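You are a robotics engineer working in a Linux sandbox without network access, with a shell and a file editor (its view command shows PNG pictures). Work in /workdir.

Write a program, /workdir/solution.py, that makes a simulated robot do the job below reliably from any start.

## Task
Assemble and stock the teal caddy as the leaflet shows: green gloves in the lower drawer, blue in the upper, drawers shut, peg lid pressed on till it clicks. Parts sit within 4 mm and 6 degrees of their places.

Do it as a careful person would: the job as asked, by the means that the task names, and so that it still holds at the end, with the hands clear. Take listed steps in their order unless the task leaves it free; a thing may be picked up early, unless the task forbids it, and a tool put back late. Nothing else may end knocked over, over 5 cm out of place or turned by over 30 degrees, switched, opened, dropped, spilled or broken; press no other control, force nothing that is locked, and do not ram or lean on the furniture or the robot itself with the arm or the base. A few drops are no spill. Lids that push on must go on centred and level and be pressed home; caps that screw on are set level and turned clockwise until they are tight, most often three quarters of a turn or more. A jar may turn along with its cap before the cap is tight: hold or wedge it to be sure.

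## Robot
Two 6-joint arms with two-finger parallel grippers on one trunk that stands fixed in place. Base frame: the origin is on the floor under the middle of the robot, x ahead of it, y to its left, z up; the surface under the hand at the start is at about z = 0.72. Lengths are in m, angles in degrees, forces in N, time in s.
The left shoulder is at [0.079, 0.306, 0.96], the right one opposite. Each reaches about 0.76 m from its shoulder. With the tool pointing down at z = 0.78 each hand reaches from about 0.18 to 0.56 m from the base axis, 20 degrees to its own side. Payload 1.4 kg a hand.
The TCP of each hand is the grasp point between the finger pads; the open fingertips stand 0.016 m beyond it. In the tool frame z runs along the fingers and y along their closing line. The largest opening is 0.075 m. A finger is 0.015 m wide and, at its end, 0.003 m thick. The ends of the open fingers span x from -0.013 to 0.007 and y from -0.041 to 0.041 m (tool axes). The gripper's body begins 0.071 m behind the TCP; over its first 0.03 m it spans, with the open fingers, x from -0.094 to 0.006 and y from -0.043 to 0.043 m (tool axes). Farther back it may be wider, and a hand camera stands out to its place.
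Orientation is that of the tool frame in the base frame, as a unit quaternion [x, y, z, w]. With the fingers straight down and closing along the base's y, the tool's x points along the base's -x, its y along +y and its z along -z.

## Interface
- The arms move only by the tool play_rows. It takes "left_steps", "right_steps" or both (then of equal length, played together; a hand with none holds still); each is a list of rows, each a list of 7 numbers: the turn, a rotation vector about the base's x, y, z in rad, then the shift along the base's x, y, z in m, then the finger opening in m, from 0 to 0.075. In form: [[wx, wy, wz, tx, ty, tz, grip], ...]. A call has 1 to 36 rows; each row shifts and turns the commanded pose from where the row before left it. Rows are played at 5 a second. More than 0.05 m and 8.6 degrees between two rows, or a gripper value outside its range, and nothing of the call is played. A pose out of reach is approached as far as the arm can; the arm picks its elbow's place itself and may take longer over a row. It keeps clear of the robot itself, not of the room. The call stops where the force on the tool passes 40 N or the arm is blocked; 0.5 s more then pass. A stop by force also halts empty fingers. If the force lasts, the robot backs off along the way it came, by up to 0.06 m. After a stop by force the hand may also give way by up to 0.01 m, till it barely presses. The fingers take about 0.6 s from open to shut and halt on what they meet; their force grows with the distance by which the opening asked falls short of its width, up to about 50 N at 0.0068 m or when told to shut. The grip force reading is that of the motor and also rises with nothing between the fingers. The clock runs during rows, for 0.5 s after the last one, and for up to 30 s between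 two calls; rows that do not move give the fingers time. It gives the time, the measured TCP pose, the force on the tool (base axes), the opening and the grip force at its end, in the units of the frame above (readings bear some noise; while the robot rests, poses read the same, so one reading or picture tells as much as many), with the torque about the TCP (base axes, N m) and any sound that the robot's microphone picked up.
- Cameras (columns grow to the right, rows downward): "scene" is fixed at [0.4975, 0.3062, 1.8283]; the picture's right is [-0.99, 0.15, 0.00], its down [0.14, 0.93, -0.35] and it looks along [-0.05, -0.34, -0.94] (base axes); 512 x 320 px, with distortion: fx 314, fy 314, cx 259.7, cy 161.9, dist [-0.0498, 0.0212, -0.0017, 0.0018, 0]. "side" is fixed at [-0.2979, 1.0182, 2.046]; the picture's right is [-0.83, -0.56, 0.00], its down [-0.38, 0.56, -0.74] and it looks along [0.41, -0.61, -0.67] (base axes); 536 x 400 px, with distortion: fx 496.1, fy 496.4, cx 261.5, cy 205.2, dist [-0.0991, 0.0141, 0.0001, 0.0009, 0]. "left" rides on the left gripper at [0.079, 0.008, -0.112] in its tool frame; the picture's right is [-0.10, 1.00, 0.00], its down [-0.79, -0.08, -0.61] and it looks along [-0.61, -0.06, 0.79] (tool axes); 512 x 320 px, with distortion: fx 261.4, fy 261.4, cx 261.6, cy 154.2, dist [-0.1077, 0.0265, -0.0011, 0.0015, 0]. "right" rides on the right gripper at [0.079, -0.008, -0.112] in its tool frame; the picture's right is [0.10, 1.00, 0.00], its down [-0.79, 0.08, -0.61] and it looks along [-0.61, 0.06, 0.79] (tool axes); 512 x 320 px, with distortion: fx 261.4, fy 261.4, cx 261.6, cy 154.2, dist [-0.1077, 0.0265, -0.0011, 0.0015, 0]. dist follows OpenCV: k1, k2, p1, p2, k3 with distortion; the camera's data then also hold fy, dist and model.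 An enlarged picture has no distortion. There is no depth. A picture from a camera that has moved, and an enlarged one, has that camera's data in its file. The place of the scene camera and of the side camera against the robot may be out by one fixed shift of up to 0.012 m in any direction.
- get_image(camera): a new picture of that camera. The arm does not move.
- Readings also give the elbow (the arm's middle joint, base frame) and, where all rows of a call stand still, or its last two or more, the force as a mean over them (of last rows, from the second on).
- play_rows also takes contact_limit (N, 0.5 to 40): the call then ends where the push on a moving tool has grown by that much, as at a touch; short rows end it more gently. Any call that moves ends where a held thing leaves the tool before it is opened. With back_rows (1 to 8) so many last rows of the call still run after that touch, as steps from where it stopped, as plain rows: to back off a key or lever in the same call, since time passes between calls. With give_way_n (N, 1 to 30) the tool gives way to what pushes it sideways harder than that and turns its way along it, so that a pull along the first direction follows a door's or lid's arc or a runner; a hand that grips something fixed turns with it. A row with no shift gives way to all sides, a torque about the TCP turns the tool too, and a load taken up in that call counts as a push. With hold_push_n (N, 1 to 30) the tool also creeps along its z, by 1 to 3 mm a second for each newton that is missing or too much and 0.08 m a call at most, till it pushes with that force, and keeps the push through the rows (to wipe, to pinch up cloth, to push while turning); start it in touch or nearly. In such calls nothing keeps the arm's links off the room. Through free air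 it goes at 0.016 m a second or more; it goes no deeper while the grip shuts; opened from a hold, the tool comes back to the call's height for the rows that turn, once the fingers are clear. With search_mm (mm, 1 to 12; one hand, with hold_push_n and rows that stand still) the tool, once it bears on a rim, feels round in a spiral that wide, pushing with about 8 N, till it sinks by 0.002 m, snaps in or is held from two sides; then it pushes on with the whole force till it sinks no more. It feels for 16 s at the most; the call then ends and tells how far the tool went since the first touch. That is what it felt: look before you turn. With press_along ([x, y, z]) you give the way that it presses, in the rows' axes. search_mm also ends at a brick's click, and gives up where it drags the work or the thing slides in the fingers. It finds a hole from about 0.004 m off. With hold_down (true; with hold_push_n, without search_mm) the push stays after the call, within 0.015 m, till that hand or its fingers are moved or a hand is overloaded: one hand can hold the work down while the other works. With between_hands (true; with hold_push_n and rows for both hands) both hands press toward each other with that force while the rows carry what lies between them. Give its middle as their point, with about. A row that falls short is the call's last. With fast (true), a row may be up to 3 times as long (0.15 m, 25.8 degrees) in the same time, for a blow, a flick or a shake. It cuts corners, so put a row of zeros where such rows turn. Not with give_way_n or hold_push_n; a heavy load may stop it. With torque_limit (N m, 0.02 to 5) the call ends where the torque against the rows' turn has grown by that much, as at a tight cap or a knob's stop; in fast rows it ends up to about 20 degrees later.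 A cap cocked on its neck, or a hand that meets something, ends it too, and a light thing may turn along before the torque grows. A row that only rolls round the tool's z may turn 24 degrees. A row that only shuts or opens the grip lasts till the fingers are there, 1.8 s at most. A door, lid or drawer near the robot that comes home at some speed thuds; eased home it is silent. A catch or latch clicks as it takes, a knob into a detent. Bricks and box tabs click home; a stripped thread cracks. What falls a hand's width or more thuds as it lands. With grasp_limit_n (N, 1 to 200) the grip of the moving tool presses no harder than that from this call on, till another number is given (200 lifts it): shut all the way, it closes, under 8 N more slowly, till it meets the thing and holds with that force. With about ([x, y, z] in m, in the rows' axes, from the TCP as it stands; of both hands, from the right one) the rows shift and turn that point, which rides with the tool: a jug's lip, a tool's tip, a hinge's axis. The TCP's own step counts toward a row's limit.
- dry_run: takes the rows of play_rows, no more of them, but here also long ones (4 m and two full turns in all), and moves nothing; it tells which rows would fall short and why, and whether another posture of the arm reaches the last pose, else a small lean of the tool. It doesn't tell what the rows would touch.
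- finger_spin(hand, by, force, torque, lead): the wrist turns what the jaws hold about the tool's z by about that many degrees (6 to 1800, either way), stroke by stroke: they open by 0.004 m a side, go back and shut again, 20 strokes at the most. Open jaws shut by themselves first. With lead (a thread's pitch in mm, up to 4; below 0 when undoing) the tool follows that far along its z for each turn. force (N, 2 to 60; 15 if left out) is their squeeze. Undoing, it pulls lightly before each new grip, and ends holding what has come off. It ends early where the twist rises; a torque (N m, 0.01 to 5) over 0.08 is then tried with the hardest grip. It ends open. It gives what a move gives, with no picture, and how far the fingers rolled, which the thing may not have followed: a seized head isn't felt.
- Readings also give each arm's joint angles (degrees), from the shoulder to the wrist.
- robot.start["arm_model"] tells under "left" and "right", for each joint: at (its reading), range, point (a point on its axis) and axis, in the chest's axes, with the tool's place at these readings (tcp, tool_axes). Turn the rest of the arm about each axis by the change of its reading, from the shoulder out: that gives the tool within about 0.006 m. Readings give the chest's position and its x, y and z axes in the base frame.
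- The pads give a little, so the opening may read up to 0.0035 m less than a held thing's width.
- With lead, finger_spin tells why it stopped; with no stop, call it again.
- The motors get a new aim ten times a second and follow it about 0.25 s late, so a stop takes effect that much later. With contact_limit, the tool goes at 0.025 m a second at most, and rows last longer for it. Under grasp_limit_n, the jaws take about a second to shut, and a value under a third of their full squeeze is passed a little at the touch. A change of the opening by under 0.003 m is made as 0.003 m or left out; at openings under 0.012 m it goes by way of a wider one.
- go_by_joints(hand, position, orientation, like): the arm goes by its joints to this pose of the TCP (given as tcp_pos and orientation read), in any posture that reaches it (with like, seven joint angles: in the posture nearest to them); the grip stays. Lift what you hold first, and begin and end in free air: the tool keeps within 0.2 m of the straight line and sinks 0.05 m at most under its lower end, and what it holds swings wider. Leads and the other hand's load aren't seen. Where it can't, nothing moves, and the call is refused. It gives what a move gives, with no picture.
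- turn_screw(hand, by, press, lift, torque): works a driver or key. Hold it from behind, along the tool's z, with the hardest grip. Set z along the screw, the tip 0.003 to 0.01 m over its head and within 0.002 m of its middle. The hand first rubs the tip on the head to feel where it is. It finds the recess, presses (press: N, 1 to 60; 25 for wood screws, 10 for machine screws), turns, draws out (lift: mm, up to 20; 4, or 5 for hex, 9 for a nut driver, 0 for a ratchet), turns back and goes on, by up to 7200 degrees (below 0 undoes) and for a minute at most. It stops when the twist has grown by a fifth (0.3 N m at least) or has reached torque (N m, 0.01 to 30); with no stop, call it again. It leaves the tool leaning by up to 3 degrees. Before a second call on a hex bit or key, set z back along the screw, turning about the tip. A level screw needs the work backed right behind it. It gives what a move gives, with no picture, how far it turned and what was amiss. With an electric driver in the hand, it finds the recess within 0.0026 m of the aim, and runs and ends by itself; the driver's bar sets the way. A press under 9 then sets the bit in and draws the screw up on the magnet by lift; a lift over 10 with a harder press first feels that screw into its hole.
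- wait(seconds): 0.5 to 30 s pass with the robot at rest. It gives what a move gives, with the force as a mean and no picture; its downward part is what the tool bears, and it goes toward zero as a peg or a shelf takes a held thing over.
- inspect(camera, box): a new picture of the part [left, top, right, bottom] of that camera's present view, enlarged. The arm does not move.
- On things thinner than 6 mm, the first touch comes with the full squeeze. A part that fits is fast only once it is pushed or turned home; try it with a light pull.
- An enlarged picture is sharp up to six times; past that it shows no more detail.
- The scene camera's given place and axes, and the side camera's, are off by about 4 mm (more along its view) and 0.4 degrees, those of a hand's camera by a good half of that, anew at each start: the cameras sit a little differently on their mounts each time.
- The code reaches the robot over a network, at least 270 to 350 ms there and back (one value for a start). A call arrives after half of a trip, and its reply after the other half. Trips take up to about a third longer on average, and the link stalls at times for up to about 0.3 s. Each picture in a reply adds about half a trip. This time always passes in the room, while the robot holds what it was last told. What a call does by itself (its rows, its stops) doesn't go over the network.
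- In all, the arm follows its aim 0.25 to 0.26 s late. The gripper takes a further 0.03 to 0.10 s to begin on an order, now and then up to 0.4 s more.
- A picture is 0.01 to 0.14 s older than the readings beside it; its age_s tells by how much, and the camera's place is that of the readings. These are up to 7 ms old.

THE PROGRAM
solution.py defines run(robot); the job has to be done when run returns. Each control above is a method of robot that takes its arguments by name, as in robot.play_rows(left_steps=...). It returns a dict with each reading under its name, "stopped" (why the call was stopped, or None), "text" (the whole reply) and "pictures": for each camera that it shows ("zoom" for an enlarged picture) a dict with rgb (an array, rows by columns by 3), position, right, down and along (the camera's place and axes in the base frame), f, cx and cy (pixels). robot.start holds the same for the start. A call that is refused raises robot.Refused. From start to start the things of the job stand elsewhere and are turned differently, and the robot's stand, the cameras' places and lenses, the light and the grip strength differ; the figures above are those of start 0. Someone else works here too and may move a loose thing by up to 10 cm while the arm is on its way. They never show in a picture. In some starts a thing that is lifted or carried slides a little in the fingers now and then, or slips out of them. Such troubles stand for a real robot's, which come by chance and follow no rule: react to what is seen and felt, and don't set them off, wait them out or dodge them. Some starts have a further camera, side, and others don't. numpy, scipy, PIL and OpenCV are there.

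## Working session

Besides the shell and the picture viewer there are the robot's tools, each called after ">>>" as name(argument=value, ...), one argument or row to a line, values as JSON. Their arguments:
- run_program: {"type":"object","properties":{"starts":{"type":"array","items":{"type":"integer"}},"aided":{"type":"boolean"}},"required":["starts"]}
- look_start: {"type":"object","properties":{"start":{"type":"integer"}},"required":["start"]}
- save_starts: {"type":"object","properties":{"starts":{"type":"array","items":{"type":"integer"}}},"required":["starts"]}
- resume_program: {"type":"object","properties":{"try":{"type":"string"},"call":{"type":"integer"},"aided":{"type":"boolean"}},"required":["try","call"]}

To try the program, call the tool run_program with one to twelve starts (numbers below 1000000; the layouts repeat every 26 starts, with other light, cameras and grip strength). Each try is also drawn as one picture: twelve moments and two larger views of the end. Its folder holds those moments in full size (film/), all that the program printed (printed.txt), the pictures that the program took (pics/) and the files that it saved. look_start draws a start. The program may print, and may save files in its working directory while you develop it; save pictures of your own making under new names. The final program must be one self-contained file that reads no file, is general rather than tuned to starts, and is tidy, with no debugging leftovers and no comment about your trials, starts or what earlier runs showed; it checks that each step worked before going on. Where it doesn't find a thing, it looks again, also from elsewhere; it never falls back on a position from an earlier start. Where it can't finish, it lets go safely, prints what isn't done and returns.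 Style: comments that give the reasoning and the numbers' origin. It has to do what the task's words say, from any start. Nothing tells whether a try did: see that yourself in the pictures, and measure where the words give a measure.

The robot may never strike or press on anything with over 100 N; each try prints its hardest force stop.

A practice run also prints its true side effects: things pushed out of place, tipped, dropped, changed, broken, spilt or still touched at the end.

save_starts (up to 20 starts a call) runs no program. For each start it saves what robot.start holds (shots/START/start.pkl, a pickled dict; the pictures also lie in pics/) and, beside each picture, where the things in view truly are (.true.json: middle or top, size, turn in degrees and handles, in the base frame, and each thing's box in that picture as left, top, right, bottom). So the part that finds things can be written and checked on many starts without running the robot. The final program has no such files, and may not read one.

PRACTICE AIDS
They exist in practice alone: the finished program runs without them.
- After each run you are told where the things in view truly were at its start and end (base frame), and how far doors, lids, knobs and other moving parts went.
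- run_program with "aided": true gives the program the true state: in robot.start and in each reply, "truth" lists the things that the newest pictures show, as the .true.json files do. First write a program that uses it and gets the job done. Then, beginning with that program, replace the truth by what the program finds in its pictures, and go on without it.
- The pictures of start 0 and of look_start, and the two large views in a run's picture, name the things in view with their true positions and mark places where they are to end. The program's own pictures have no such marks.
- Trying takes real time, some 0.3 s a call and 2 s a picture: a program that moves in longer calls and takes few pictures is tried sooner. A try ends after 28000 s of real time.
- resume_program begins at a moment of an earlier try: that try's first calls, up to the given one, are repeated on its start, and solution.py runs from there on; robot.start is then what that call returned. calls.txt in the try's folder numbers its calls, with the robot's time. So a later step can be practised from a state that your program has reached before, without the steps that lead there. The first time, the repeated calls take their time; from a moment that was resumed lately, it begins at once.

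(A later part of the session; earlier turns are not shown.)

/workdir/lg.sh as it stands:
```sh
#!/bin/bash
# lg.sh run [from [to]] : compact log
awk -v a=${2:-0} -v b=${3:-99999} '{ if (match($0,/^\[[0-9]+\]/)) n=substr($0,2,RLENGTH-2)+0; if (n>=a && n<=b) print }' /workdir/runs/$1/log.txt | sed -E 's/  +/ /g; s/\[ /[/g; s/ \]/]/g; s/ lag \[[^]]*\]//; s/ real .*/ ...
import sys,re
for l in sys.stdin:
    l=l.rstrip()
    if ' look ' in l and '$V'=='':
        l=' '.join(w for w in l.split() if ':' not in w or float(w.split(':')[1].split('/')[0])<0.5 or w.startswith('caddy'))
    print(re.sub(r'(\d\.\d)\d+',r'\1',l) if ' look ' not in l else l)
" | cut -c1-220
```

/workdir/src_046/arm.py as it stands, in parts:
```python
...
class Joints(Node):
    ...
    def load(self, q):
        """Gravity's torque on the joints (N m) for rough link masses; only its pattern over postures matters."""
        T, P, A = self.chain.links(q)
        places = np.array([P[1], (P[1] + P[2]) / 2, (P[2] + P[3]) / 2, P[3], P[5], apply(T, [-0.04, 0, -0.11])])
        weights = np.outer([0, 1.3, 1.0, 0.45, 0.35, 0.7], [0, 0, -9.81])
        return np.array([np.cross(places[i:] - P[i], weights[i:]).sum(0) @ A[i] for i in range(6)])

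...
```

```bash
cd /workdir && ./lg.sh 048_start266 76 150 | cut -c1-170; grep -n "def slide" -A 62 src/bench.py src/rescue.py | cut -d- -f3- | cut -c1-170
```

```text
[76] look right caddy:0.90/359 lid:0.28/18
[76] at [0.8 -0.2 1.7 0.0 0.3 0.1] in hand [0.0 0.1 -0.4 -0.0 0.1 -0.1] off [-4 -4 0] tilt 1
[77] r tcp [612.8 -234.6 778.2] F [0.8, -0.5, -0.4] op 13.0
[78] r tcp [613.7 -235.2 815.1] F [-1.4, 0.8, -0.7] op 13.0
[80] reconsider lid 0.2 0.6
[80] look right caddy:0.88/356
[80] check the long divider [0.6 -0.6 0.7 -0.2 -0.0 0.0] 0.9/93 off [-4 -4 0] tilt 0
[80] slide right [645.4 -141.4] -19.5 to [630.1 -104.2] 0.0 at 0.0 tilt 55.0
[80] route top 1000.8 ease 1.0
[81] l tcp [199.9 447.8 959.4] F [0.5, 0.5, 0.4] op 75.0
[81] route top 867.4 ease 0.8
[82] r tcp [653.6 -114.6 862.7] F [2.5, 1.0, 0.3] op 20.9
[83] look right caddy:0.88/199
[84] r tcp [654.4 -115.8 846.2] F [0.4, -0.5, 1.2] op 20.9
[85] look right caddy:0.92/225
[86] r tcp [651.6 -118.0 839.6] F [-4.1, -2.1, 1.3] op 20.9
[87] r tcp [654.8 -116.4 821.9] F [1.1, 1.1, 0.8] op 20.9
[88] r tcp [652.1 -116.7 817.9] F [0.6, 0.3, -0.7] op 20.9
[89] r tcp [652.3 -118.0 818.5] F [-2.1, -1.1, -0.1] op 20.9
[90] r tcp [653. -117.3 821.2] F [-0.2, 0.0, -0.1] op 20.9
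[91] r tcp [653.3 -116.3 822.2] F [-0.7, -0.4, -0.3] op 2.6
[92] r tcp [647.9 -115.2 822.5] F [1.4, 1.8, -0.5] op 2.6
[93] r tcp [646.7 -114.9 822.3] F [1.6, 1.2, 0.7] op 2.6
[94] r tcp [647.0 -116.4 822.1] F [-3.9, -1.2, 0.9] op 2.6
[95] look right caddy:0.81/193
[95] caddy [0.4 -1.0 -0.1 0.0 -0. -0.4] guess [0.9 -0.9 -0.1 0.2 -0.1 -0.3] [(651, -137, 776, -90.0, 0)]
[96] r tcp [631.7 -81.1 821.6] F [0.0, -0.5, 0.3] op 2.6
[97] r tcp [631.8 -79.1 821.9] F [2.5, 0.3, 0.0] op 2.6
[98] r tcp [632.1 -79.7 821.3] F [-1.1, -0.6, -0.7] op 2.6
[99] look right caddy:0.81/192
[99] caddy [0.4 -1.9 0.1 0.0 0.0 -0.1] guess [0.3 -0.4 -0.8 -0.1 -0.0 -0.2] [(637, -104, 777, -90.0, 0)]
[100] r tcp [631.7 -78.1 821.2] F [-1.3, -0.6, 0.2] op 12.5
[101] r tcp [631.6 -76.9 855.7] F [4.9, 2.8, -1.0] op 12.5
[102] look right caddy:0.89/223
[102] slid [1.0 -2.8 0.1 0.0 0.0 -0.5] [(637, -104, 776, -90.0, 0)]
[102] plan the back divider right 0.0 turn 0.0 last 0.0 at [-5. 0. 42.] azimuth 0 tilt 40
[102] route top 960.0 ease 1.0
[103] r tcp [199.7 -448.1 959.7] F [-0.6, -0.6, 0.3] op 12.5
[103] route top 1042.7 ease 0.8
[104] l tcp [467.8 66.3 1040.7] F [-5.1, 2.7, -2.8] op 75.0
[105] look left caddy:0.85/162
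[105] watch 0.2 0.1 [468.8 67.0 1041.1]
[105] route top 959.6 ease 1.0
[106] r tcp [498.7 -171.9 812.] F [-0.4, -0.4, 0.4] op 21.6
[107] look right caddy:0.91/231
[108] r tcp [493.1 -172.6 786.6] F [-0.2, -0.2, 0.5] op 21.6
[109] look right caddy:0.84/204
[110] r tcp [495.0 -171.5 766.4] F [-1.0, 0.8, 1.1] op 21.6
[111] r tcp [495.4 -171.6 766.3] F [-0.2, 0.1, 1.1] op 3.1
[111] route top 852.6 ease 1.0
[112] r tcp [654.9 -157.2 846.2] F [3.2, 0.1, -0.2] op 3.1
[114] look right caddy:0.88/348
[114] at [-11.0 2.7 76.9 0.0 0.3 -0.2] in hand [1.4 -0. 0.0 -0.0 0.5 -0.0] off [-3 -5 0] tilt 0
[115] r tcp [664.5 -160.6 826.2] F [-8.0, -1.8, -1.4] op 3.1
[117] look right caddy:0.88/349
[117] at [-8.7 -0.9 56.9 0.0 6.2 0.1] in hand [1.8 -0.0 -0.1 -0.0 0.5 -0.0] off [-3 -5 0] tilt 6
[118] r tcp [666.2 -159.9 827.8] F [-9.1, -3.0, -0.5] op 3.1
[120] look right caddy:0.88/342
[120] at [-5.5 -0.1 59.7 0.0 5.8 0.0] in hand [2.3 -0.0 -0.7 -0.0 0.4 -0.0] off [-4 -5 -1] tilt 6
[121] r tcp [683.6 -156.6 841.2] F [-4.7, -1.4, 3.6] op 3.1
[122] r tcp [684.4 -154.4 824.5] F [2.3, 2.2, 5.5] op 3.1
[124] look right caddy:0.81/363
[124] at [21.7 4.2 57.7 0.7 -4.0 -0.6] in hand [1.4 -0.0 -0.2 -0.0 0.3 -0.0] off [-4 -5 -1] tilt 4
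[124] trial B False 3 [-39.9 -0.1 63.2 28.7 -0.1 56.2] [-12.6 4.6 55.3 56.1 3.7 60.1] hand [1.4 -0.0 -0.2 -0.0 0.3 -0.0]
[125] r tcp [656.4 -158.8 843.5] F [2.5, 0.9, 0.3] op 3.1
[126] r tcp [587.1 -162.2 864.9] F [5.7, 2.5, -0.9] op 3.1
[126] route top 864.9 ease 1.0
[127] r tcp [658.3 -158.0 849.4] F [0.2, 0.2, 1.1] op 3.1
[129] look right caddy:0.90/342
[129] at [-9.3 2.9 80.2 0.0 0.6 0.1] in hand [1.5 -0.0 0.1 -0.0 0.7 -0.0] off [-3 -6 -1] tilt 0
[130] r tcp [679.7 -156.8 850.5] F [-5.6, -2.1, 1.6] op 3.1
[132] reconsider caddy 0.4 0.4
[132] reconsider arms 0.4 0.6
[132] look right caddy:0.84/312 long:0.36/103
[132] at [-14.8 -0.7 56.6 0.2 7.6 1.4] in hand [6.8 -0.0 -4.3 -0.1 0.8 -0.0] off [-3 -4 -2] tilt 7
[133] r tcp [660.9 -162.3 813.7] F [5.3, 2.1, 0.0] op 3.1
[135] reconsider caddy 0.4 0.4
[135] reconsider lid 0.1 0.2
[135] reconsider arms 0.3 0.7
[135] look right caddy:0.83/376
[135] at [-6.8 -2.6 65.9 0.1 5.1 -1.0] in hand [3.7 -0.0 -1.4 -0.1 -0.8 -0.0] off [-4 -4 0] tilt 5
[136] r tcp [660.8 -163.1 826.0] F [6.4, 1.8, 0.9] op 3.1
[138] look right caddy:0.88/365
[138] at [-14.0 -3.6 56.0 -0.1 7.2 0.0] in hand [2.8 -0.0 -0.3 -0.1 -0.5 -0.0] off [-3 -5 0] tilt 7
[139] r tcp [659.6 -162.1 826.3] F [1.7, 0.3, 0.0] op 3.1
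[141] look right caddy:0.86/373
[141] at [-16.0 -2.6 56.6 0.0 7.6 -0.2] in hand [3.1 -0.0 -0.5 -0.1 -0.2 -0.0] off [-4 -4 0] tilt 7
[142] r tcp [664.3 -162.4 824.9] F [-0.4, -0.9, 1.6] op 3.1
[143] r tcp [682.5 -157.0 823.7] F [5.8, 1.4, 3.9] op 3.1
[145] look right caddy:0.71/353 lid:0.43/42
[145] at [27.2 2.2 56.4 0.4 -4.3 -0.3] in hand [-1.2 0.0 4.8 -0.1 -1.3 -0.0] off [-1 -7 -2] tilt 4
[145] trial C False 3 [-50.2 -2.5 61.2 18.1 -2.8 52.0] [-7.1 2.4 53.8 61.6 2. 59.0] hand [-1.2 0.0 4.8 -0.1 -1.3 -0.0]
[146] r tcp [653.3 -159.4 851.5] F [3.4, 0.7, -0.8] op 3.1
[147] r tcp [591.8 -196.6 864.4] F [3.7, 2.1, 0.6] op 3.1
[147] route top 864.4 ease 0.9
[148] r tcp [655.8 -158.8 853.7] F [3.4, -0.4, 0.7] op 3.1
[150] look right caddy:0.87/340
[150] at [-6.8 0.6 82.9 -0.2 0.4 0.5] in hand [1.4 0.0 3.8 -0.1 -0.2 -0.0] off [-1 -6 -1] tilt 0
src/bench.py:386:    def slide(self, place):
        """Pulls the caddy over the tray by its middle wall. It is turned at that end of the way where it is to stand askew."""
        caddy = self.caddy
        square, askew = sorted((caddy.world(), place), key=lambda T: abs(heading(T)))
        legs = [pose(square[:3, :3], askew[:3, 3]), place]
        _, _, grasp, width, arm = max(((*Choice(arm, caddy, self.relief()).best([legs], [0], self.relief(caddy)), arm)
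                                       for arm in self.arms if not arm.held), key=lambda option: option[0])
        if grasp is None:
            raise Trouble('neither arm can slide the caddy')
        note('slide', arm.hand, caddy.world()[:2, 3] * 1000, heading(caddy.world()), 'to', place[:2, 3] * 1000, heading(place), 'at', grasp[0, 3] * 1000, 'tilt', math.deg
        self.use(arm)
        self.seize(arm, caddy, grasp, width)
        for leg in legs:
            for _ in range(3):
                mm, degrees = apart(caddy.world(), leg)
                if mm < 3.5 and degrees < 1.2:
                    break
                hold = inv(caddy.world()) @ arm.tool.world()
                arm.haul(leg @ hold)
                moved = arm.tool.world() @ inv(hold)
                self.belief.put(caddy, on_tray(moved), None, caddy.slack(4, 2))
                self.look(arm, caddy)
                note('  caddy', tw(leg, caddy.world()), 'guess', tw(caddy.world(), moved), true_of('caddy'))  #dev
        arm.release()
        self.go(arm, shift(0, 0, 35) @ arm.tool.world(), pace=6)
        self.look(arm, caddy)
        note('slid', tw(place, caddy.world()), true_of('caddy'))  #dev


# Things that may give in a grip are held with this many newtons; all others with the full squeeze.
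SQUEEZE = dict(green=20, blue=20, red=20, purple=20, yellow=25, tape=25, pink=30, brown=30)
```

```bash
cd /workdir && cat > cadd.py <<'EOF'
import pickle,sys,numpy as np
f=open(f'runs/{sys.argv[1]}/replies.pkl','rb'); last=None
while True:
    try: n,name,kw,r=pickle.load(f)
    except EOFError: break
    for t in r.get('truth') or []:
        if 'caddy' in t['name']:
            c=(*np.round(1000*np.array(t['centre'])).astype(int).tolist(),t['yaw'],t['tilt'])
            if c!=last: print(n,c,end='; ')
            last=c
print()
EOF
for s in 266 240 284 283 279 214; do echo == $s; python3 cadd.py 048_start$s | cut -c1-1500; done; ./lg.sh 048_start284 186 222 | cut -c1-170
```

```text
== 266
25 (665, -117, 776, -90.0, 0); 32 (665, -116, 776, -90.0, 0); 33 (650, -130, 777, -88.0, 0); 34 (648, -134, 777, -89.0, 0); 35 (647, -136, 777, -90.0, 0); 36 (647, -136, 776, -90.0, 0); 37 (647, -136, 777, -90.0, 0); 39 (649, -136, 777, -108.0, 0); 40 (650, -137, 777, -109.0, 0); 41 (649, -137, 777, -109.0, 0); 43 (649, -137, 776, -109.0, 0); 91 (649, -137, 777, -109.0, 0); 92 (651, -137, 776, -91.0, 0); 93 (651, -137, 776, -90.0, 0); 96 (636, -105, 777, -90.0, 0); 97 (637, -104, 777, -90.0, 0); 100 (637, -104, 776, -90.0, 0); 122 (638, -104, 776, -89.0, 0); 164 (640, -105, 776, -88.0, 0); 206 (641, -105, 776, -88.0, 0); 233 (640, -105, 776, -88.0, 0); 251 (641, -105, 776, -88.0, 0); 284 (642, -105, 776, -88.0, 0); 324 (643, -105, 778, -88.0, 1); 325 (643, -105, 777, -88.0, 1); 326 (642, -105, 776, -88.0, 0); 341 (643, -105, 777, -88.0, 0); 343 (642, -105, 776, -88.0, 0); 372 (643, -106, 776, -87.0, 0); 378 (644, -106, 776, -87.0, 0); 384 (645, -106, 776, -87.0, 0); 426 (646, -106, 776, -87.0, 0); 444 (647, -106, 776, -86.0, 0); 471 (648, -106, 776, -86.0, 0); 477 (650, -107, 776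, -85.0, 0); 501 (651, -107, 776, -85.0, 0); 504 (652, -107, 776, -85.0, 0); 507 (654, -107, 776, -84.0, 0); 528 (655, -107, 776, -83.0, 0); 531 (656, -108, 776, -83.0, 0); 532 (656, -107, 776, -83.0, 0); 534 (658, -108, 776, -83.0, 0); 537 (658, -108, 776, -82.0, 0); 555 (659, -108, 776, -82.0, 0); 558 (660, -108, 776, -82.0, 0); 564 (661, -108, 776, -82.0, 0); 592 (662, -108, 776, -81.0, 0); 598 (66
== 240
27 (665, -117, 776, -90.0, 0); 35 (665, -116, 776, -90.0, 0); 36 (650, -127, 777, -89.0, 1); 37 (648, -130, 777, -89.0, 0); 40 (648, -132, 777, -106.0, 0); 44 (648, -132, 776, -106.0, 0); 66 (649, -132, 776, -106.0, 0); 83 (649, -131, 776, -106.0, 0); 84 (649, -128, 776, -91.0, 0); 87 (637, -111, 777, -90.0, 0); 88 (633, -105, 777, -89.0, 0); 89 (632, -104, 776, -89.0, 0); 90 (632, -104, 777, -89.0, 0); 92 (632, -104, 776, -89.0, 0); 120 (631, -104, 776, -89.0, 0); 132 (637, -105, 776, -88.0, 0); 153 (648, -107, 776, -84.0, 0); 174 (649, -107, 776, -84.0, 0); 195 (652, -108, 776, -83.0, 0); 216 (651, -108, 776, -83.0, 0); 219 (650, -108, 776, -84.0, 0); 237 (650, -108, 776, -83.0, 0); 280 (649, -110, 776, -86.0, 0); 281 (649, -110, 777, -86.0, 0); 282 (648, -110, 777, -86.0, 0); 283 (649, -110, 777, -86.0, 0); 284 (648, -110, 777, -86.0, 0); 286 (648, -109, 777, -87.0, 0); 287 (650, -108, 777, -88.0, 0); 290 (644, -106, 777, -88.0, 1); 291 (640, -104, 776, -88.0, 0); 292 (640, -104, 777, -88.0, 0); 294 (640, -104, 776, -88.0, 0); 358 (640, -103, 776, -88.0, 0); 369 (641, -102, 776, -88.0, 0); 412 (641, -102, 777, -88.0, 0); 415 (642, -102, 777, -88.0, 0); 421 (642, -102, 776, -88.0, 0); 424 (642, -102, 777, -88.0, 0); 425 (642, -102, 776, -88.0, 0); 
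== 284
27 (615, -17, 776, -90.0, 0); 33 (591, -24, 777, -90.0, 0); 34 (589, -25, 777, -90.0, 0); 37 (589, -25, 776, -90.0, 0); 110 (594, -26, 776, -88.0, 0); 143 (596, -27, 776, -87.0, 0); 185 (604, -28, 776, -85.0, 0); 186 (603, -28, 776, -85.0, 0); 188 (599, -29, 776, -86.0, 0); 197 (602, -29, 776, -85.0, 0); 221 (603, -29, 777, -85.0, 0); 224 (603, -29, 776, -85.0, 0); 235 (605, -29, 776, -88.0, 0); 236 (605, -30, 776, -89.0, 0); 237 (605, -30, 777, -89.0, 0); 239 (597, -32, 778, -91.0, 1); 240 (592, -29, 777, -90.0, 0); 241 (589, -27, 776, -90.0, 0); 242 (589, -26, 777, -90.0, 0); 244 (589, -26, 776, -90.0, 0); 267 (588, -26, 776, -90.0, 0); 287 (589, -26, 776, -91.0, 0); 304 (589, -26, 777, -91.0, 0); 307 (589, -26, 776, -91.0, 0); 333 (590, -26, 776, -91.0, 0); 379 (587, -26, 777, -90.0, 1); 380 (587, -26, 776, -90.0, 0); 
== 283
28 (665, -17, 776, -90.0, 0); 33 (665, -19, 776, -90.0, 0); 34 (656, -28, 777, -89.0, 0); 35 (648, -41, 777, -90.0, 0); 36 (648, -42, 776, -90.0, 0); 38 (647, -44, 776, -106.0, 0); 39 (648, -44, 777, -107.0, 0); 40 (648, -43, 777, -107.0, 0); 42 (648, -43, 776, -107.0, 0); 89 (648, -43, 777, -107.0, 0); 90 (646, -47, 776, -91.0, 0); 91 (647, -47, 776, -91.0, 0); 92 (647, -47, 777, -91.0, 0); 93 (647, -46, 777, -91.0, 0); 94 (647, -47, 777, -91.0, 0); 96 (633, -37, 777, -91.0, 0); 97 (631, -36, 777, -91.0, 0); 98 (631, -35, 777, -91.0, 0); 99 (632, -34, 777, -91.0, 0); 102 (631, -34, 776, -91.0, 0); 130 (632, -34, 776, -91.0, 0); 131 (629, -35, 776, -92.0, 0); 134 (624, -36, 776, -93.0, 0); 152 (623, -36, 776, -94.0, 0); 155 (618, -37, 776, -95.0, 0); 176 (617, -37, 776, -95.0, 0); 194 (617, -38, 776, -96.0, 0); 195 (616, -38, 776, -96.0, 0); 197 (614, -38, 776, -96.0, 0); 294 (614, -40, 776, -96.0, 0); 295 (615, -41, 776, -92.0, 0); 296 (615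, -41, 777, -91.0, 0); 297 (615, -41, 776, -91.0, 0); 299 (628, -39, 777, -91.0, 1); 300 (629, -39, 777, -91.0, 0); 301 (632, -36, 777, -90.0, 0); 305 (632, -36, 776, -90.0, 0); 306 (631, -36, 776, -91.0, 0); 307 (630, -36, 777, -91.0, 0); 308 (632, -32, 777, -91.0, 0); 311 (632, -32, 776, -91.0, 0); 345 (633, -31, 776, -92.0, 0); 348 (633, -31, 776, -91.0, 0); 356 (633, -30, 776, -92.0, 0); 382 (634, -30, 776, -92.0, 0); 404 (634, -29, 776, -92.0, 0); 407 (634, -29, 777, -92.0, 0); 408 (634, -29, 776, -92.0, 0); 
== 279
27 (665, -117, 776, -90.0, 0); 32 (665, -116, 777, -90.0, 0); 33 (650, -124, 777, -89.0, 1); 34 (647, -127, 777, -90.0, 0); 35 (647, -127, 776, -90.0, 0); 36 (647, -128, 777, -90.0, 0); 37 (647, -128, 776, -90.0, 0); 39 (647, -130, 776, -106.0, 0); 40 (647, -131, 777, -108.0, 0); 43 (647, -131, 776, -108.0, 0); 86 (647, -129, 776, -91.0, 0); 87 (648, -130, 776, -90.0, 0); 89 (648, -130, 777, -90.0, 0); 90 (636, -107, 777, -90.0, 0); 91 (635, -106, 777, -90.0, 0); 92 (635, -104, 777, -90.0, 0); 95 (635, -104, 776, -90.0, 0); 126 (634, -104, 776, -90.0, 0); 159 (635, -104, 776, -90.0, 0); 183 (634, -104, 776, -90.0, 0); 219 (635, -105, 776, -90.0, 0); 293 (634, -105, 776, -90.0, 0); 313 (633, -105, 776, -89.0, 0); 333 (632, -105, 776, -89.0, 0); 347 (631, -104, 776, -89.0, 0); 364 (630, -104, 776, -88.0, 0); 367 (629, -104, 776, -88.0, 0); 384 (629, -104, 777, -88.0, 0); 385 (629, -104, 776, -88.0, 0); 
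== 214
24 (665, -117, 776, -90.0, 0); 30 (651, -124, 777, -89.0, 0); 31 (650, -126, 777, -89.0, 0); 32 (648, -130, 777, -90.0, 0); 35 (650, -131, 776, -106.0, 0); 36 (650, -131, 777, -106.0, 0); 37 (650, -131, 776, -106.0, 0); 85 (650, -130, 776, -106.0, 0); 86 (652, -134, 777, -91.0, 0); 87 (651, -134, 776, -91.0, 0); 88 (653, -134, 777, -90.0, 0); 89 (652, -134, 777, -90.0, 0); 91 (639, -113, 777, -91.0, 0); 92 (635, -101, 777, -90.0, 0); 93 (635, -101, 777, -89.0, 0); 94 (636, -101, 777, -89.0, 0); 96 (635, -101, 776, -89.0, 0); 127 (632, -101, 776, -90.0, 0); 145 (634, -102, 776, -90.0, 0); 148 (630, -103, 776, -91.0, 0); 160 (627, -103, 776, -92.0, 0); 181 (625, -104, 776, -92.0, 0); 193 (624, -104, 776, -93.0, 0); 226 (622, -104, 776, -93.0, 0); 235 (621, -104, 776, -93.0, 0); 252 (622, -105, 776, -90.0, 0); 253 (622, -105, 777, -90.0, 0); 254 (623, -105, 776, -89.0, 0); 256 (630, -103, 777, -89.0, 1); 257 (635, -101, 777, -89.0, 0); 260 (635, -101, 776, -89.0, 0); 287 (634, -101, 776, -89.0, 0); 307 (633, -100, 776, -88.0, 0); 327 (632, -100, 776, -88.0, 0); 347 (631, -100, 776, -88.0, 0); 367 (631, -99, 776, -88.0, 0); 370 (630, -100, 776, -88.0, 0); 390 (630, -99, 776, -88.0, 0); 393 (629, -100, 776, -88.0, 0); 
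[187] look right caddy:0.85/481
[187] at [-1.3 1. 18.5 -0.2 0.3 -2.6] in hand [-0.9 -0.0 -0.8 -0.1 0.3 0.0] off [-4 -7 0] tilt 0
[187] trial C True 3 [-44.1 -2.9 60.1 24.2 -2.8 50.9] [-35.8 2.6 18.7 33.1 -0.6 18.3] hand [-0.9 -0.0 -0.8 -0.1 0.3 0.0]
[188] r tcp [630.6 -85.2 828.5] F [2.3, 1.7, -0.9] op 3.2
[189] r tcp [561.8 -104.9 836.7] F [4.6, 3.0, -0.4] op 3.2
[189] route top 851.2 ease 0.8
[190] r tcp [636.0 -83.0 843.9] F [4.8, 3.1, -0.3] op 3.2
[192] look right caddy:0.92/330
[192] at [-4.5 2.5 75.2 -0.0 0.7 1.4] in hand [-1.2 -0.0 -0.3 -0.1 0.5 0.0] off [-3 -9 -1] tilt 1
[193] r tcp [638.3 -85.4 824.5] F [-5.4, -1.9, -0.7] op 3.2
[195] look right caddy:0.89/361
[195] at [-6.9 -0.6 57.7 0.0 5.9 0.0] in hand [-1.0 -0.0 -0.8 -0.1 0.4 0.0] off [-3 -8 0] tilt 6
[196] r tcp [650.4 -81.7 831.5] F [-4.6, -1.2, 2.8] op 3.2
[197] r tcp [657.5 -78.8 823.9] F [4.1, 1.8, 4.2] op 3.2
[199] look right caddy:0.85/372 lid:0.45/45
[199] at [18.8 4.1 57.2 1.2 -4.0 -1.2] in hand [-1.7 -0.0 -0.1 -0.1 0.1 0.0] off [-3 -8 -1] tilt 4
[199] trial B False 3 [-41.2 -0.6 61.3 27.3 -0.5 54.2] [-15.5 4.8 54.8 53.2 3.3 59.6] hand [-1.7 -0.0 -0.1 -0.1 0.1 0.0]
[200] r tcp [633.1 -87.0 838.0] F [2.4, 0.9, 0.0] op 3.2
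[201] r tcp [549.5 -112.8 838.5] F [3.6, 1.3, -1.4] op 3.2
[201] route top 849.8 ease 0.9
[202] r tcp [633.2 -82.0 845.7] F [4.9, 3.1, 0.8] op 3.2
[204] look right caddy:0.89/357
[204] at [-10.3 4.5 76.7 0.3 0.5 -0.1] in hand [-1.3 -0.0 -0.2 -0.1 0.5 0.0] off [-3 -9 0] tilt 1
[205] r tcp [652. -82.1 846.1] F [-2.3, -0.2, 2.2] op 3.2
[207] reconsider short 0.3 0.5
[207] look right caddy:0.52/333 long:0.46/91 short:0.35/93
[207] at [-4.0 1.6 67.8 0.7 5.8 0.3] in hand [-1.3 -0.0 -0.2 -0.1 0.5 0.0] off [6 -5 11] tilt 7
[208] r tcp [641.0 -88.1 823.0] F [3.9, 1.4, 3.8] op 3.2
[210] look right caddy:0.87/360
[210] at [-12.0 -4.3 56.1 -0.2 6.9 -0.1] in hand [0.1 -0.0 -1.9 -0.1 0.5 0.0] off [-3 -8 0] tilt 7
[211] r tcp [640.3 -87.1 823.0] F [4.2, 1.5, 2.9] op 3.2
[213] look right caddy:0.80/371 long:0.49/101
[213] at [-12.1 -2.6 57.3 0.0 6.5 -0.1] in hand [0.3 -0.0 -4.4 -0.1 0.1 0.0] off [-5 -7 1] tilt 7
[214] r tcp [640.7 -88.7 827.3] F [-5.4, -1.8, 2.1] op 3.2
[216] look right caddy:0.55/358 long:0.40/105
[216] at [-16.0 -2.3 58.6 0.2 7.5 0.0] in hand [4.9 -0.0 -3.6 -0.2 1.1 0.0] off [-4 -6 2] tilt 7
[217] r tcp [639.6 -90.5 820.9] F [-3.6, -1.8, 5.7] op 3.2
[218] r tcp [642.7 -84.1 778.5] F [-5.6, -2.4, 1.0] op 3.2
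[220] look right caddy:0.89/502 lid:0.44/11
[220] at [-5.2 -0.9 11.7 -0.6 2.5 0.0] in hand [2.1 -0.0 -3.2 -0.2 0.5 0.0] off [-8 -8 0] tilt 3
[220] trial C True 3 [-50.2 -2.3 63.2 18.1 -2.2 54.1] [-39.7 -0.9 13.2 29.1 -0.9 10.1] hand [2.1 -0.0 -3.2 -0.2 0.5 0.0]
[221] r tcp [645.3 -84.7 767.1] F [-1.6, -0.3, 5.8] op 3.2
```

```bash
cd /workdir && cat > rep.py <<'EOF'
import pickle,sys,numpy as np
np.set_printoptions(precision=1,suppress=True,linewidth=200)
f=open(f'runs/{sys.argv[1]}/replies.pkl','rb'); a,b=map(int,sys.argv[2:4])
while True:
    try: n,name,kw,r=pickle.load(f)
    except EOFError: break
    if a<=n<=b:
        s=[(np.round(1000*np.array(t['centre'])).astype(int).tolist(),t['tilt']) for t in r.get('truth') or [] if 'short' in t['name'] and t['centre'][0]>0.56]
        if name=='play_rows':
            rows=np.array(kw.get('right_steps',[[0]*7]))
            print(n,'t',r.get('clock'),len(rows),'sum',rows[:,3:6].sum(0)*1000,np.degrees(rows[:,:3].sum(0)),'tcp',1000*np.array(r['right_tcp_pos']),r['right_joint angles'],r['right_ft_force'],r['stopped'],[k for k in r if 'reach' in k or 'heard' in k])
        else:
            for c,p in r['pictures'].items(): print(n,'t',r.get('clock'),name,kw.get('camera'),1000*np.array(p['position']),s)
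EOF
python3 rep.py 048_start284 190 220; echo; python3 rep.py 048_start266 112 145
```

```text
190 t 362.9 11 sum [72.3 19.1  2.5] [ 1.9 -3.   0.7] tcp [640.8 -70.9 857.6] [23.4, 58.5, 0.0, 53.1, 26.3, 100.4, 12.8] [4.8, 3.1, -0.3] None []
191 t None get_image right [508.4 -94.2 884.5] [([635, -74, 826], 1)]
192 t None inspect left [ 416.   170.7 1018.1] [([635, -74, 826], 1)]
193 t 366.2 6 sum [  5.2  -1.8 -17.1] [-0.2  5.5 -1.5] tcp [644.4 -73.1 837.4] [22.7, 67.7, 0.0, 37.2, 38.1, 99.4, 14.5] [-5.4, -1.9, -0.7] None []
194 t None get_image right [514.7 -93.7 877.2] [([635, -78, 808], 6)]
195 t None inspect left [ 416.   170.7 1018.1] [([635, -78, 808], 6)]
196 t 370.4 10 sum [  6.5  -0.3 -13.6] [-0.3  0.3  0.1] tcp [657.1 -69.3 845.1] [22.5, 73.0, 0.0, 25.8, 42.6, 99.1, 14.6] [-4.6, -1.2, 2.8] None []
197 t 374.4 16 sum [ -5.1   1.5 -18.8] [ 0.1 -5.7 -0.2] tcp [662.1 -66.8 838.9] [23.2, 62.2, 0.0, 52.7, 18.6, 101.5, 13.8] [4.1, 1.8, 4.2] None []
198 t None get_image right [527.6 -87.8 855. ] [([659, -72, 808], 4)]
199 t None inspect left [ 416.1  170.7 1018.1] [([659, -72, 808], 4)]
200 t 378.8 11 sum [-10.7  -0.3  49.4] [0.  0.2 0.9] tcp [637.4 -74.2 849.8] [23.2, 58.5, 0.0, 54.4, 26.0, 100.4, 13.1] [2.4, 0.9, 0.0] None []
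201 t 381.0 7 sum [-83.5 -25.3  -1.2] [-0.2  1.  -0. ] tcp [ 553.3 -100.7  850. ] [24.3, 38.0, 0.0, 90.9, 11.1, 101.1, 14.0] [3.6, 1.3, -1.4] None []
202 t 384.5 12 sum [85.1 26.   3.9] [ 0.5 -1.6  0.2] tcp [637.8 -69.5 859.2] [23.7, 57.4, 0.0, 55.0, 25.3, 100.8, 13.8] [4.9, 3.1, 0.8] None []
203 t None get_image right [504.6 -91.7 885.3] [([632, -73, 827], 1)]
204 t None inspect left [ 416.1  170.7 1018. ] [([632, -73, 827], 1)]
205 t 388.2 7 sum [  8.3  -4.2 -20.5] [-0.8  6.9  0.2] tcp [657.8 -69.7 859.8] [22.3, 69.9, 0.0, 29.2, 41.0, 98.0, 13.5] [-2.3, -0.2, 2.2] None []
206 t None get_image right [520.5 -95.6 887.2] [([630, -80, 806], 8)]
207 t None inspect left [ 416.1  170.7 1018. ] [([632, -80, 807], 7)]
208 t 391.8 3 sum [-2.5 -2.6 -7.4] [-0.8  0.9 -0.6] tcp [647.8 -76.2 835.9] [22.2, 71.1, 0.0, 30.4, 42.3, 98.7, 13.5] [3.9, 1.4, 3.8] None []
209 t None get_image right [518.6 -97.4 877.4] [([634, -82, 806], 7)]
210 t None inspect left [ 416.1  170.7 1018. ] [([634, -82, 806], 7)]
211 t 394.6 3 sum [-0.7  4.5 -2.4] [0.6 0.2 0.5] tcp [648.6 -73.5 836.2] [22.4, 72.1, 0.0, 28.6, 43.1, 98.5, 13.6] [4.2, 1.5, 2.9] None []
212 t None get_image right [519.7 -95.5 877.5] [([635, -82, 806], 7)]
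213 t None inspect left [ 416.1  170.7 1018. ] [([635, -82, 806], 7)]
214 t 397.5 2 sum [-2.3 -3.  -1.4] [-0.1  0.7  0.1] tcp [649.3 -74.6 841.3] [22.1, 71.7, 0.0, 28.1, 43.7, 98.2, 13.6] [-5.4, -1.8, 2.1] None []
215 t None get_image right [519.8 -95.6 881.3] [([631, -82, 806], 7)]
216 t None inspect left [ 416.1  170.7 1018. ] [([631, -83, 806], 7)]
217 t 402.7 13 sum [  3.6  -1.  -15.1] [-0.4 -0.4 -0. ] tcp [648.2 -76.1 834.2] [22.2, 71.8, 0.0, 29.5, 42.7, 98.5, 13.5] [-3.6, -1.8, 5.7] None []
218 t 405.9 12 sum [  8.1   7.3 -13.4] [ 0.5 -7.5 -0. ] tcp [649.1 -70.5 792.5] [23.1, 67.7, 0.0, 49.2, 22.8, 100.4, 12.8] [-5.6, -2.4, 1.0] None []
219 t None get_image right [517.7 -94.1 824.4] [([643, -78, 762], 3)]
220 t None inspect left [ 416.1  170.7 1018. ] [([643, -78, 762], 3)]

112 t 267.9 19 sum [160.8  13.2  82. ] [ 0.1 -0.4 -0. ] tcp [ 658.3 -144.8  862.5] [17.0, 55.5, 0.0, 58.2, 23.1, 101.5, 9.4] [3.2, 0.1, -0.2] None []
113 t None get_image right [ 522.9 -157.8  887.3] [([662, -152, 827], 0)]
114 t None inspect left [ 399.8  173.6 1094.8] [([662, -152, 827], 0)]
115 t 271.4 6 sum [ 11.6  -2.7 -17.2] [-0.2  5.6  0.3] tcp [ 668.7 -148.6  841.3] [15.8, 67.1, 0.0, 37.9, 37.4, 99.4, 9.1] [-8.0, -1.8, -1.4] None []
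116 t None get_image right [ 536.2 -162.   880. ] [([667, -155, 807], 6)]
117 t None inspect left [ 399.9  173.6 1094.8] [([667, -155, 807], 6)]
118 t 273.9 1 sum [2.8 1.8 2.1] [-0.1 -0.2 -0.4] tcp [ 672.  -147.7  843.3] [15.8, 68.9, 0.0, 33.9, 39.5, 99.5, 9.2] [-9.1, -3.0, -0.5] None []
119 t None get_image right [ 540.7 -160.   882.7] [([671, -155, 810], 6)]
120 t None inspect left [ 399.9  173.5 1094.8] [([671, -155, 810], 6)]
121 t 278.4 11 sum [ 8.   0.2 -8.4] [ 0.1 -0.4  0.2] tcp [ 689.6 -143.5  858.6] [15.8, 73.1, 0.0, 23.9, 41.7, 99.5, 9.2] [-4.7, -1.4, 3.6] None []
122 t 283.2 20 sum [ -4.9   2.2 -19.1] [-0.  -5.6 -0.1] tcp [ 688.2 -141.5  842.7] [16.5, 62.2, 0.0, 52.4, 17.9, 101.5, 8.8] [2.3, 2.2, 5.5] None []
123 t None get_image right [ 551.2 -154.5  857.3] [([695, -150, 808], 4)]
124 t None inspect left [ 399.9  173.5 1094.7] [([695, -150, 808], 4)]
125 t 287.9 12 sum [-15.4   0.1  48.5] [0.1 0.2 0.4] tcp [ 659.3 -146.   858.8] [16.7, 56.4, 0.0, 57.1, 23.7, 100.9, 8.6] [2.5, 0.9, 0.3] None []
126 t 290.0 6 sum [-69.8  -4.6  19.8] [-0.1  0.2 -0.1] tcp [ 590.3 -151.   879.6] [18.6, 38.2, 0.0, 84.7, 14.7, 102.4, 10.4] [5.7, 2.5, -0.9] None []
127 t 293.1 11 sum [ 71.4   2.7 -20.7] [ 0.1 -0.1  0.5] tcp [ 661.8 -145.6  865.5] [16.7, 56.4, 0.0, 55.7, 24.8, 100.9, 8.7] [0.2, 0.2, 1.1] None []
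128 t None get_image right [ 526.6 -159.6  890.9] [([666, -151, 831], 0)]
129 t None inspect left [ 400.   173.4 1094.7] [([666, -151, 831], 0)]
130 t 296.8 7 sum [ 10.6  -1.9 -20.7] [-0.1  6.9 -0.2] tcp [ 683.5 -144.6  866.5] [15.6, 70.1, 0.0, 27.5, 41.7, 98.4, 9.0] [-5.6, -2.1, 1.6] None []
131 t None get_image right [ 549.5 -159.9  898. ] [([666, -155, 806], 7)]
132 t None inspect left [ 400.   173.4 1094.7] [([663, -156, 808], 7)]
133 t 302.3 3 sum [ 6.1  2.  10.5] [ 0.1 -2.4 -1.4] tcp [ 679.4 -146.1  854.3] [15.9, 72.3, 0.0, 25.3, 43.8, 100.0, 9.9] [5.3, 2.1, 0.0] None []
134 t None get_image right [ 546.  -158.2  888.3] [([671, -158, 816], 5)]
135 t None inspect left [ 400.   173.4 1094.7] [([671, -158, 816], 5)]
136 t 307.5 3 sum [-11.5  -2.  -20. ] [-0.6  3.8  1.5] tcp [ 672.7 -147.3  842.4] [15.8, 72.6, 0.0, 26.4, 44.4, 99.1, 8.9] [6.4, 1.8, 0.9] None []
137 t None get_image right [ 541.2 -161.9  882.4] [([664, -158, 806], 7)]
138 t None inspect left [ 400.1  173.4 1094.6] [([664, -158, 806], 7)]
139 t 310.4 3 sum [2.5 2.1 9.1] [ 0.6 -1.1 -0.3] tcp [ 671.3 -147.2  842.1] [15.8, 72.6, 0.0, 26.1, 45.0, 99.0, 9.3] [1.7, 0.3, 0.0] None []
140 t None get_image right [ 539.9 -160.6  883.5] [([663, -158, 806], 7)]
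141 t None inspect left [ 400.1  173.4 1094.6] [([663, -158, 806], 7)]
142 t 315.2 13 sum [ 6.5 -1.5 -6.4] [ 0.1 -1.1  0.3] tcp [ 676.  -147.4  841.3] [15.6, 72.1, 0.0, 28.0, 42.4, 98.7, 9.0] [-0.4, -0.9, 1.6] None []
143 t 318.5 12 sum [  8.9   6.  -12.7] [ 0.1 -7.5 -0.3] tcp [ 693.3 -140.9  843.7] [16.5, 64.2, 0.0, 48.2, 20.4, 101.4, 8.3] [5.8, 1.4, 3.9] None []
144 t None get_image right [ 556.3 -154.6  858.8] [([699, -150, 808], 4)]
145 t None inspect left [ 400.1  173.3 1094.6] [([699, -150, 808], 4)]
```

```bash
cd /workdir && grep -n "^class Choice" -A 75 src/plan.py | cut -d- -f2- | cut -c1-160; grep -n "def plate_grasps" -A 22 src/plan.py | cut -d- -f2-; cat off.py | head -40
```

```text
103:class Choice:
    """The grasps by which one arm can pick a part up where it is now, or the one by which it holds it or is to hold it."""

    def __init__(self, arm, part, relief, grasp=None, width=None):
        self.arm = arm
        if part is arm.held and grasp is None:
            grasp, width = inv(part.local), arm.width
        if width:
            self.grasps, self.widths, self.costs, self.eases, self.rooms = grasp[None], [width], [0], [1], [1]
            return
        G, widths, costs = (np.array(column) for column in zip(*GRASPS[part.kind]))
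        picks = part.world() @ G
        marks = np.minimum(arm.ease(picks), arm.ease(shift(0, 0, 60) @ picks))
        rooms = np.full(len(G), -1.0)
        for width in set(widths):
            for opening, most in zip(openings(width), (1, 0.3)):
                i = np.flatnonzero((marks > 0) & (widths == width) & (rooms < 0.3))
                rooms[i] = np.maximum(rooms[i], np.minimum(relief.room(picks[i], arm.skin(opening)), most))
        good = rooms > 0
        self.grasps, self.widths, self.costs = G[good], widths[good], costs[good] - costs.min()
        self.eases, self.rooms = marks[good], rooms[good]

    def placings(self, ways):
        """For each way (poses that the part goes through) and each grasp: the tool's poses, and the ease of the worst."""
        tools = np.array(ways)[:, None] @ self.grasps[None, :, None]
        return tools, self.arm.ease(tools).reshape(tools.shape[:3]).min(2)

    def best(self, ways, costs, relief):
        """The best pair of way and grasp, as (worth, way's index, grasp, width)."""
        best = (NO_PLAN, None, None, None)
        if not len(self.grasps) or not len(ways):
            return best
        tools, eases = self.placings(ways)
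        costs = np.add.outer(costs, self.costs)
        hoped = worth(*np.broadcast_arrays(eases, self.eases, self.rooms, 1.0)) - costs
        for k in np.argsort(-hoped, None)[:3000]:
            i, j = np.unravel_index(k, hoped.shape)
            if hoped[i, j] <= best[0]:
                break
            room = relief.room(tools[i, j], self.arm.skin(self.widths[j] + 0.005)).min()
            value = worth(eases[i, j], self.eases[j], self.rooms[j], room) - costs[i, j]
            if min(room, eases[i, j]) > 0 and value > best[0]:
                best = (value, i, self.grasps[j], self.widths[j])
        return best
"""Offline: a Job with things at their true places for a stand (planner tests)."""
import sys; sys.path.insert(0,'/workdir')
from dev import *
import types
ns={'__name__':'sol'}; exec(compile(open('/workdir/solution.py').read(),'/workdir/solution.py','exec'),ns)
os.makedirs('/tmp/rp',exist_ok=True); os.chdir('/tmp/rp')
ns['note']=lambda *a,out=False: print(*[f'{x:.2f}' if isinstance(x,(float,np.floating)) else x for x in a])
globals().update({k:v for k,v in ns.items() if k[:2]!='__'})
STANDS={0:(620,-260),1:(620,-310),2:(670,-360),5:(620,-210),6:(670,-310),7:(670,-210),12:(570,-210),13:(620,-360),18:(570,-260)}
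LAY=dict(caddy=[(-5,193)],long=[(0,0)],short=[(-165,56),(-165,98),(-165,140)],drawer=[(5,403),(5,530)],green=[(-190,535)],blue=[(-190,440)],tape=[(-215,360)],
         pink=[(-140,-125)],red=[(-140,-45)],brown=[(-225,5)],yellow=[(-225,-60)],purple=[(-225,-130)],lid=[(5,-100)])
def make_job(n):
    start=pickle.load(open(f'/workdir/shots/{n}/start.pkl','rb'))
    job=Job(types.SimpleNamespace(start=start)); x0,y0=STANDS[n]
    P=lambda x,y: shift(x0+x,y0+y,724)
    job.tray.local=P(-90,205); lay={k:list(v) for k,v in LAY.items()}
    for t in list(job.missing):
        t.local=P(*lay[t.kind].pop()); job.things.append(t); job.missing.remove(t)
        if t.kind+'_holder' in SHAPES:
            h=job.new(t.kind+'_holder'); h.local=t.local.copy(); job.things.append(h)
    return job
```

```bash
cd /workdir && rm -rf src_047 && cp -r src src_047 && sed -n 1,102p src/plan.py | cut -c1-160; cat ed.py; ls runs/046_start279/ck*.pkl | head -5
```

```text
# ---------------------------------------------------------------- room for the hand, and choice of grasp

class Relief:
    """The height of everything on the tray in 1 mm cells, also grown by several gaps.

    A pose that clears it can be reached and left straight from above.
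    """

    GAPS = (0, 2, 4, 7, 14)

    def __init__(self, things, tray):
        self.origin, self.shape = tray.world()[:2, 3] - (0.45, 0.65), (900, 1300)
        self.height = np.full(self.shape, TRAY_Z, np.float32)
        for T, solids in [(tray.world(), SHAPES['beyond'])] + [(t.world(), t.solids) for t in things]:
            for s in solids:
                self.add(T, s)
        self.grown = {}

    def add(self, T, solid):
        V = apply(T, solid.corners)
        cells = np.clip(np.round((V[:, :2] - self.origin) * 1000), 0, np.array(self.shape) - 1).astype(np.int32)
        low = cells.min(0)
        mask = np.zeros(cells.max(0) - low + 1, np.uint8)
        cv2.fillConvexPoly(mask, cv2.convexHull(np.ascontiguousarray((cells - low)[:, ::-1])), 1)
        ij = np.argwhere(mask) + low
        N = solid.normals @ T[:3, :3].T
        offsets, up = solid.offsets + N @ T[:3, 3], N[:, 2] > 0.3
        z = ((offsets[up] - (ij / 1000 + self.origin) @ N[up, :2].T) / N[up, 2]).min(1, initial=V[:, 2].max())
        self.height[tuple(ij.T)] = np.maximum(self.height[tuple(ij.T)], z)

    def rise(self, poses, points, gap):
        """How far each pose of these points has to rise to keep this gap (mm); below 0 where it has more."""
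        if gap not in self.grown:
            disc = cv2.getStructuringElement(cv2.MORPH_ELLIPSE, (2 * gap + 1,) * 2)
            self.grown[gap] = cv2.dilate(self.height, disc) + np.float32(gap / 1000)
        poses, points, rises = np.array(poses, np.float32), points.astype(np.float32), [np.zeros(0)]
        for first in range(0, len(poses), 100):
            T = poses[first:first + 100]
            X = T[:, :3, :3] @ points.T + T[:, :3, 3:]
            i, j = (np.clip(((X[:, k] - np.float32(self.origin[k])) * 1000 + 0.5).astype(np.int32), 0, self.shape[k] - 1)
                    for k in (0, 1))
            rises.append((self.grown[gap][i, j] - X[:, 2]).max(1))
        return np.concatenate(rises)

    def room(self, poses, points):
        """A mark for the gap that each pose keeps: below 0 where it collides, 1 from 7 mm on."""
        marks, left = np.full(len(poses), -1.0), np.arange(len(poses))
        for gap, mark in zip(self.GAPS, (0.1, 0.55, 0.9, 1.0)):
            left = left[self.rise(poses[left], points, gap) < 0]
            marks[left] = mark
        return marks


def pinches(width, azimuths, tilts, places, cost=lambda *place: 0.0):
    """Grasps of an upright part: the tool's pose in the part's frame, the width (m) and a cost.

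    The places are the TCP's (forward, up) in mm. A steep tool sees more, so lean costs a little.
    """
    return [(turn(z=azimuth) @ shift(x, 0, z) @ aim(0, tilt), width / 1000, tilt / 400 + cost(x, z))
            for x, z in places for azimuth in azimuths for tilt in tilts]


def wall_pinches(width, walls, places, height, cost=0.0):
    """Grasps of the walls that run along x at these y."""
    return [(shift(0, y, 0) @ G, *rest) for y in walls
            for G, *rest in pinches(width, [0], TILTS, [(x, height) for x in places], lambda x, z: cost + abs(x) / 300)]


ALL_ROUND, EITHER_END, TILTS = range(0, 360, 10), (0, 180), range(10, 61, 5)
GRASPS = dict(
    long=pinches(4, [0], TILTS, [(x, 55) for x in range(-55, 1, 5)], lambda x, z: abs(x) / 500),
    short=pinches(4, [0], TILTS, [(x, 42) for x in range(-25, 6, 10)], lambda x, z: abs(x + 5) / 300),
    drawer=pinches(9.4, [0], TILTS, itertools.product((-90, -92, -94, -96), (26, 29, 32)), lambda x, z: (z - x) / 100)
    + wall_pinches(2.5, (-46, 46), (-50, -20, 10, 40), 36, 1.5),
    green=pinches(55, EITHER_END, TILTS, itertools.product(range(-45, 46, 10), (18, 22)), lambda x, z: (z + abs(x + 45)) / 500),
    lid=pinches(22, ALL_ROUND, TILTS, [(0, 33)]),
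    tape=pinches(49, ALL_ROUND, TILTS, [(0, 19)]),
    red=pinches(56, EITHER_END, TILTS, itertools.product((-11, -3, 8), (68, 74)), lambda x, z: z / 200 + abs(x + 3) / 50)
    + pinches(36, (90, 270), TILTS, [(-15, 72), (0, 72), (15, 72)], lambda x, z: 0.6),
    pink=pinches(22, ALL_ROUND, TILTS, [(0, 106)]),
    brown=pinches(19, ALL_ROUND, TILTS, [(0, 74)]),
    yellow=pinches(39, ALL_ROUND, TILTS, [(0, 74)]),
    purple=pinches(34, ALL_ROUND, TILTS, [(0, 68)]),
    caddy=wall_pinches(3, [26.5], range(-60, 1, 15), 96))
GRASPS['blue'] = GRASPS['green']


def openings(width):
    """The fingers come down with 9 mm to spare on either side, or with 4 mm where a neighbour stands close."""
    return min(width + 0.018, Arm.OPEN), min(width + 0.008, Arm.OPEN)


NO_PLAN = -9.0


def worth(*marks):
    """The worst mark decides; the others break ties."""
    return np.min(marks, 0) + 0.1 * np.sum(marks, 0)


"""Helpers for editing the sources: from ed import *"""
def sub(f,a,b,n=1):
    f=f if '/' in f else f'/workdir/src/{f}.py'; s=open(f).read(); assert a in s,(f,a); open(f,'w').write(s.replace(a,b,n))
def span(f,a,b,new):
    f=f if '/' in f else f'/workdir/src/{f}.py'; s=open(f).read(); i=s.index(a); j=s.index(b,i) if b else len(s); open(f,'w').write(s[:i]+new+s[j:])
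runs/046_start279/ck026.pkl
runs/046_start279/ck077.pkl
runs/046_start279/ck145.pkl
runs/046_start279/ck174.pkl
runs/046_start279/ck203.pkl
```

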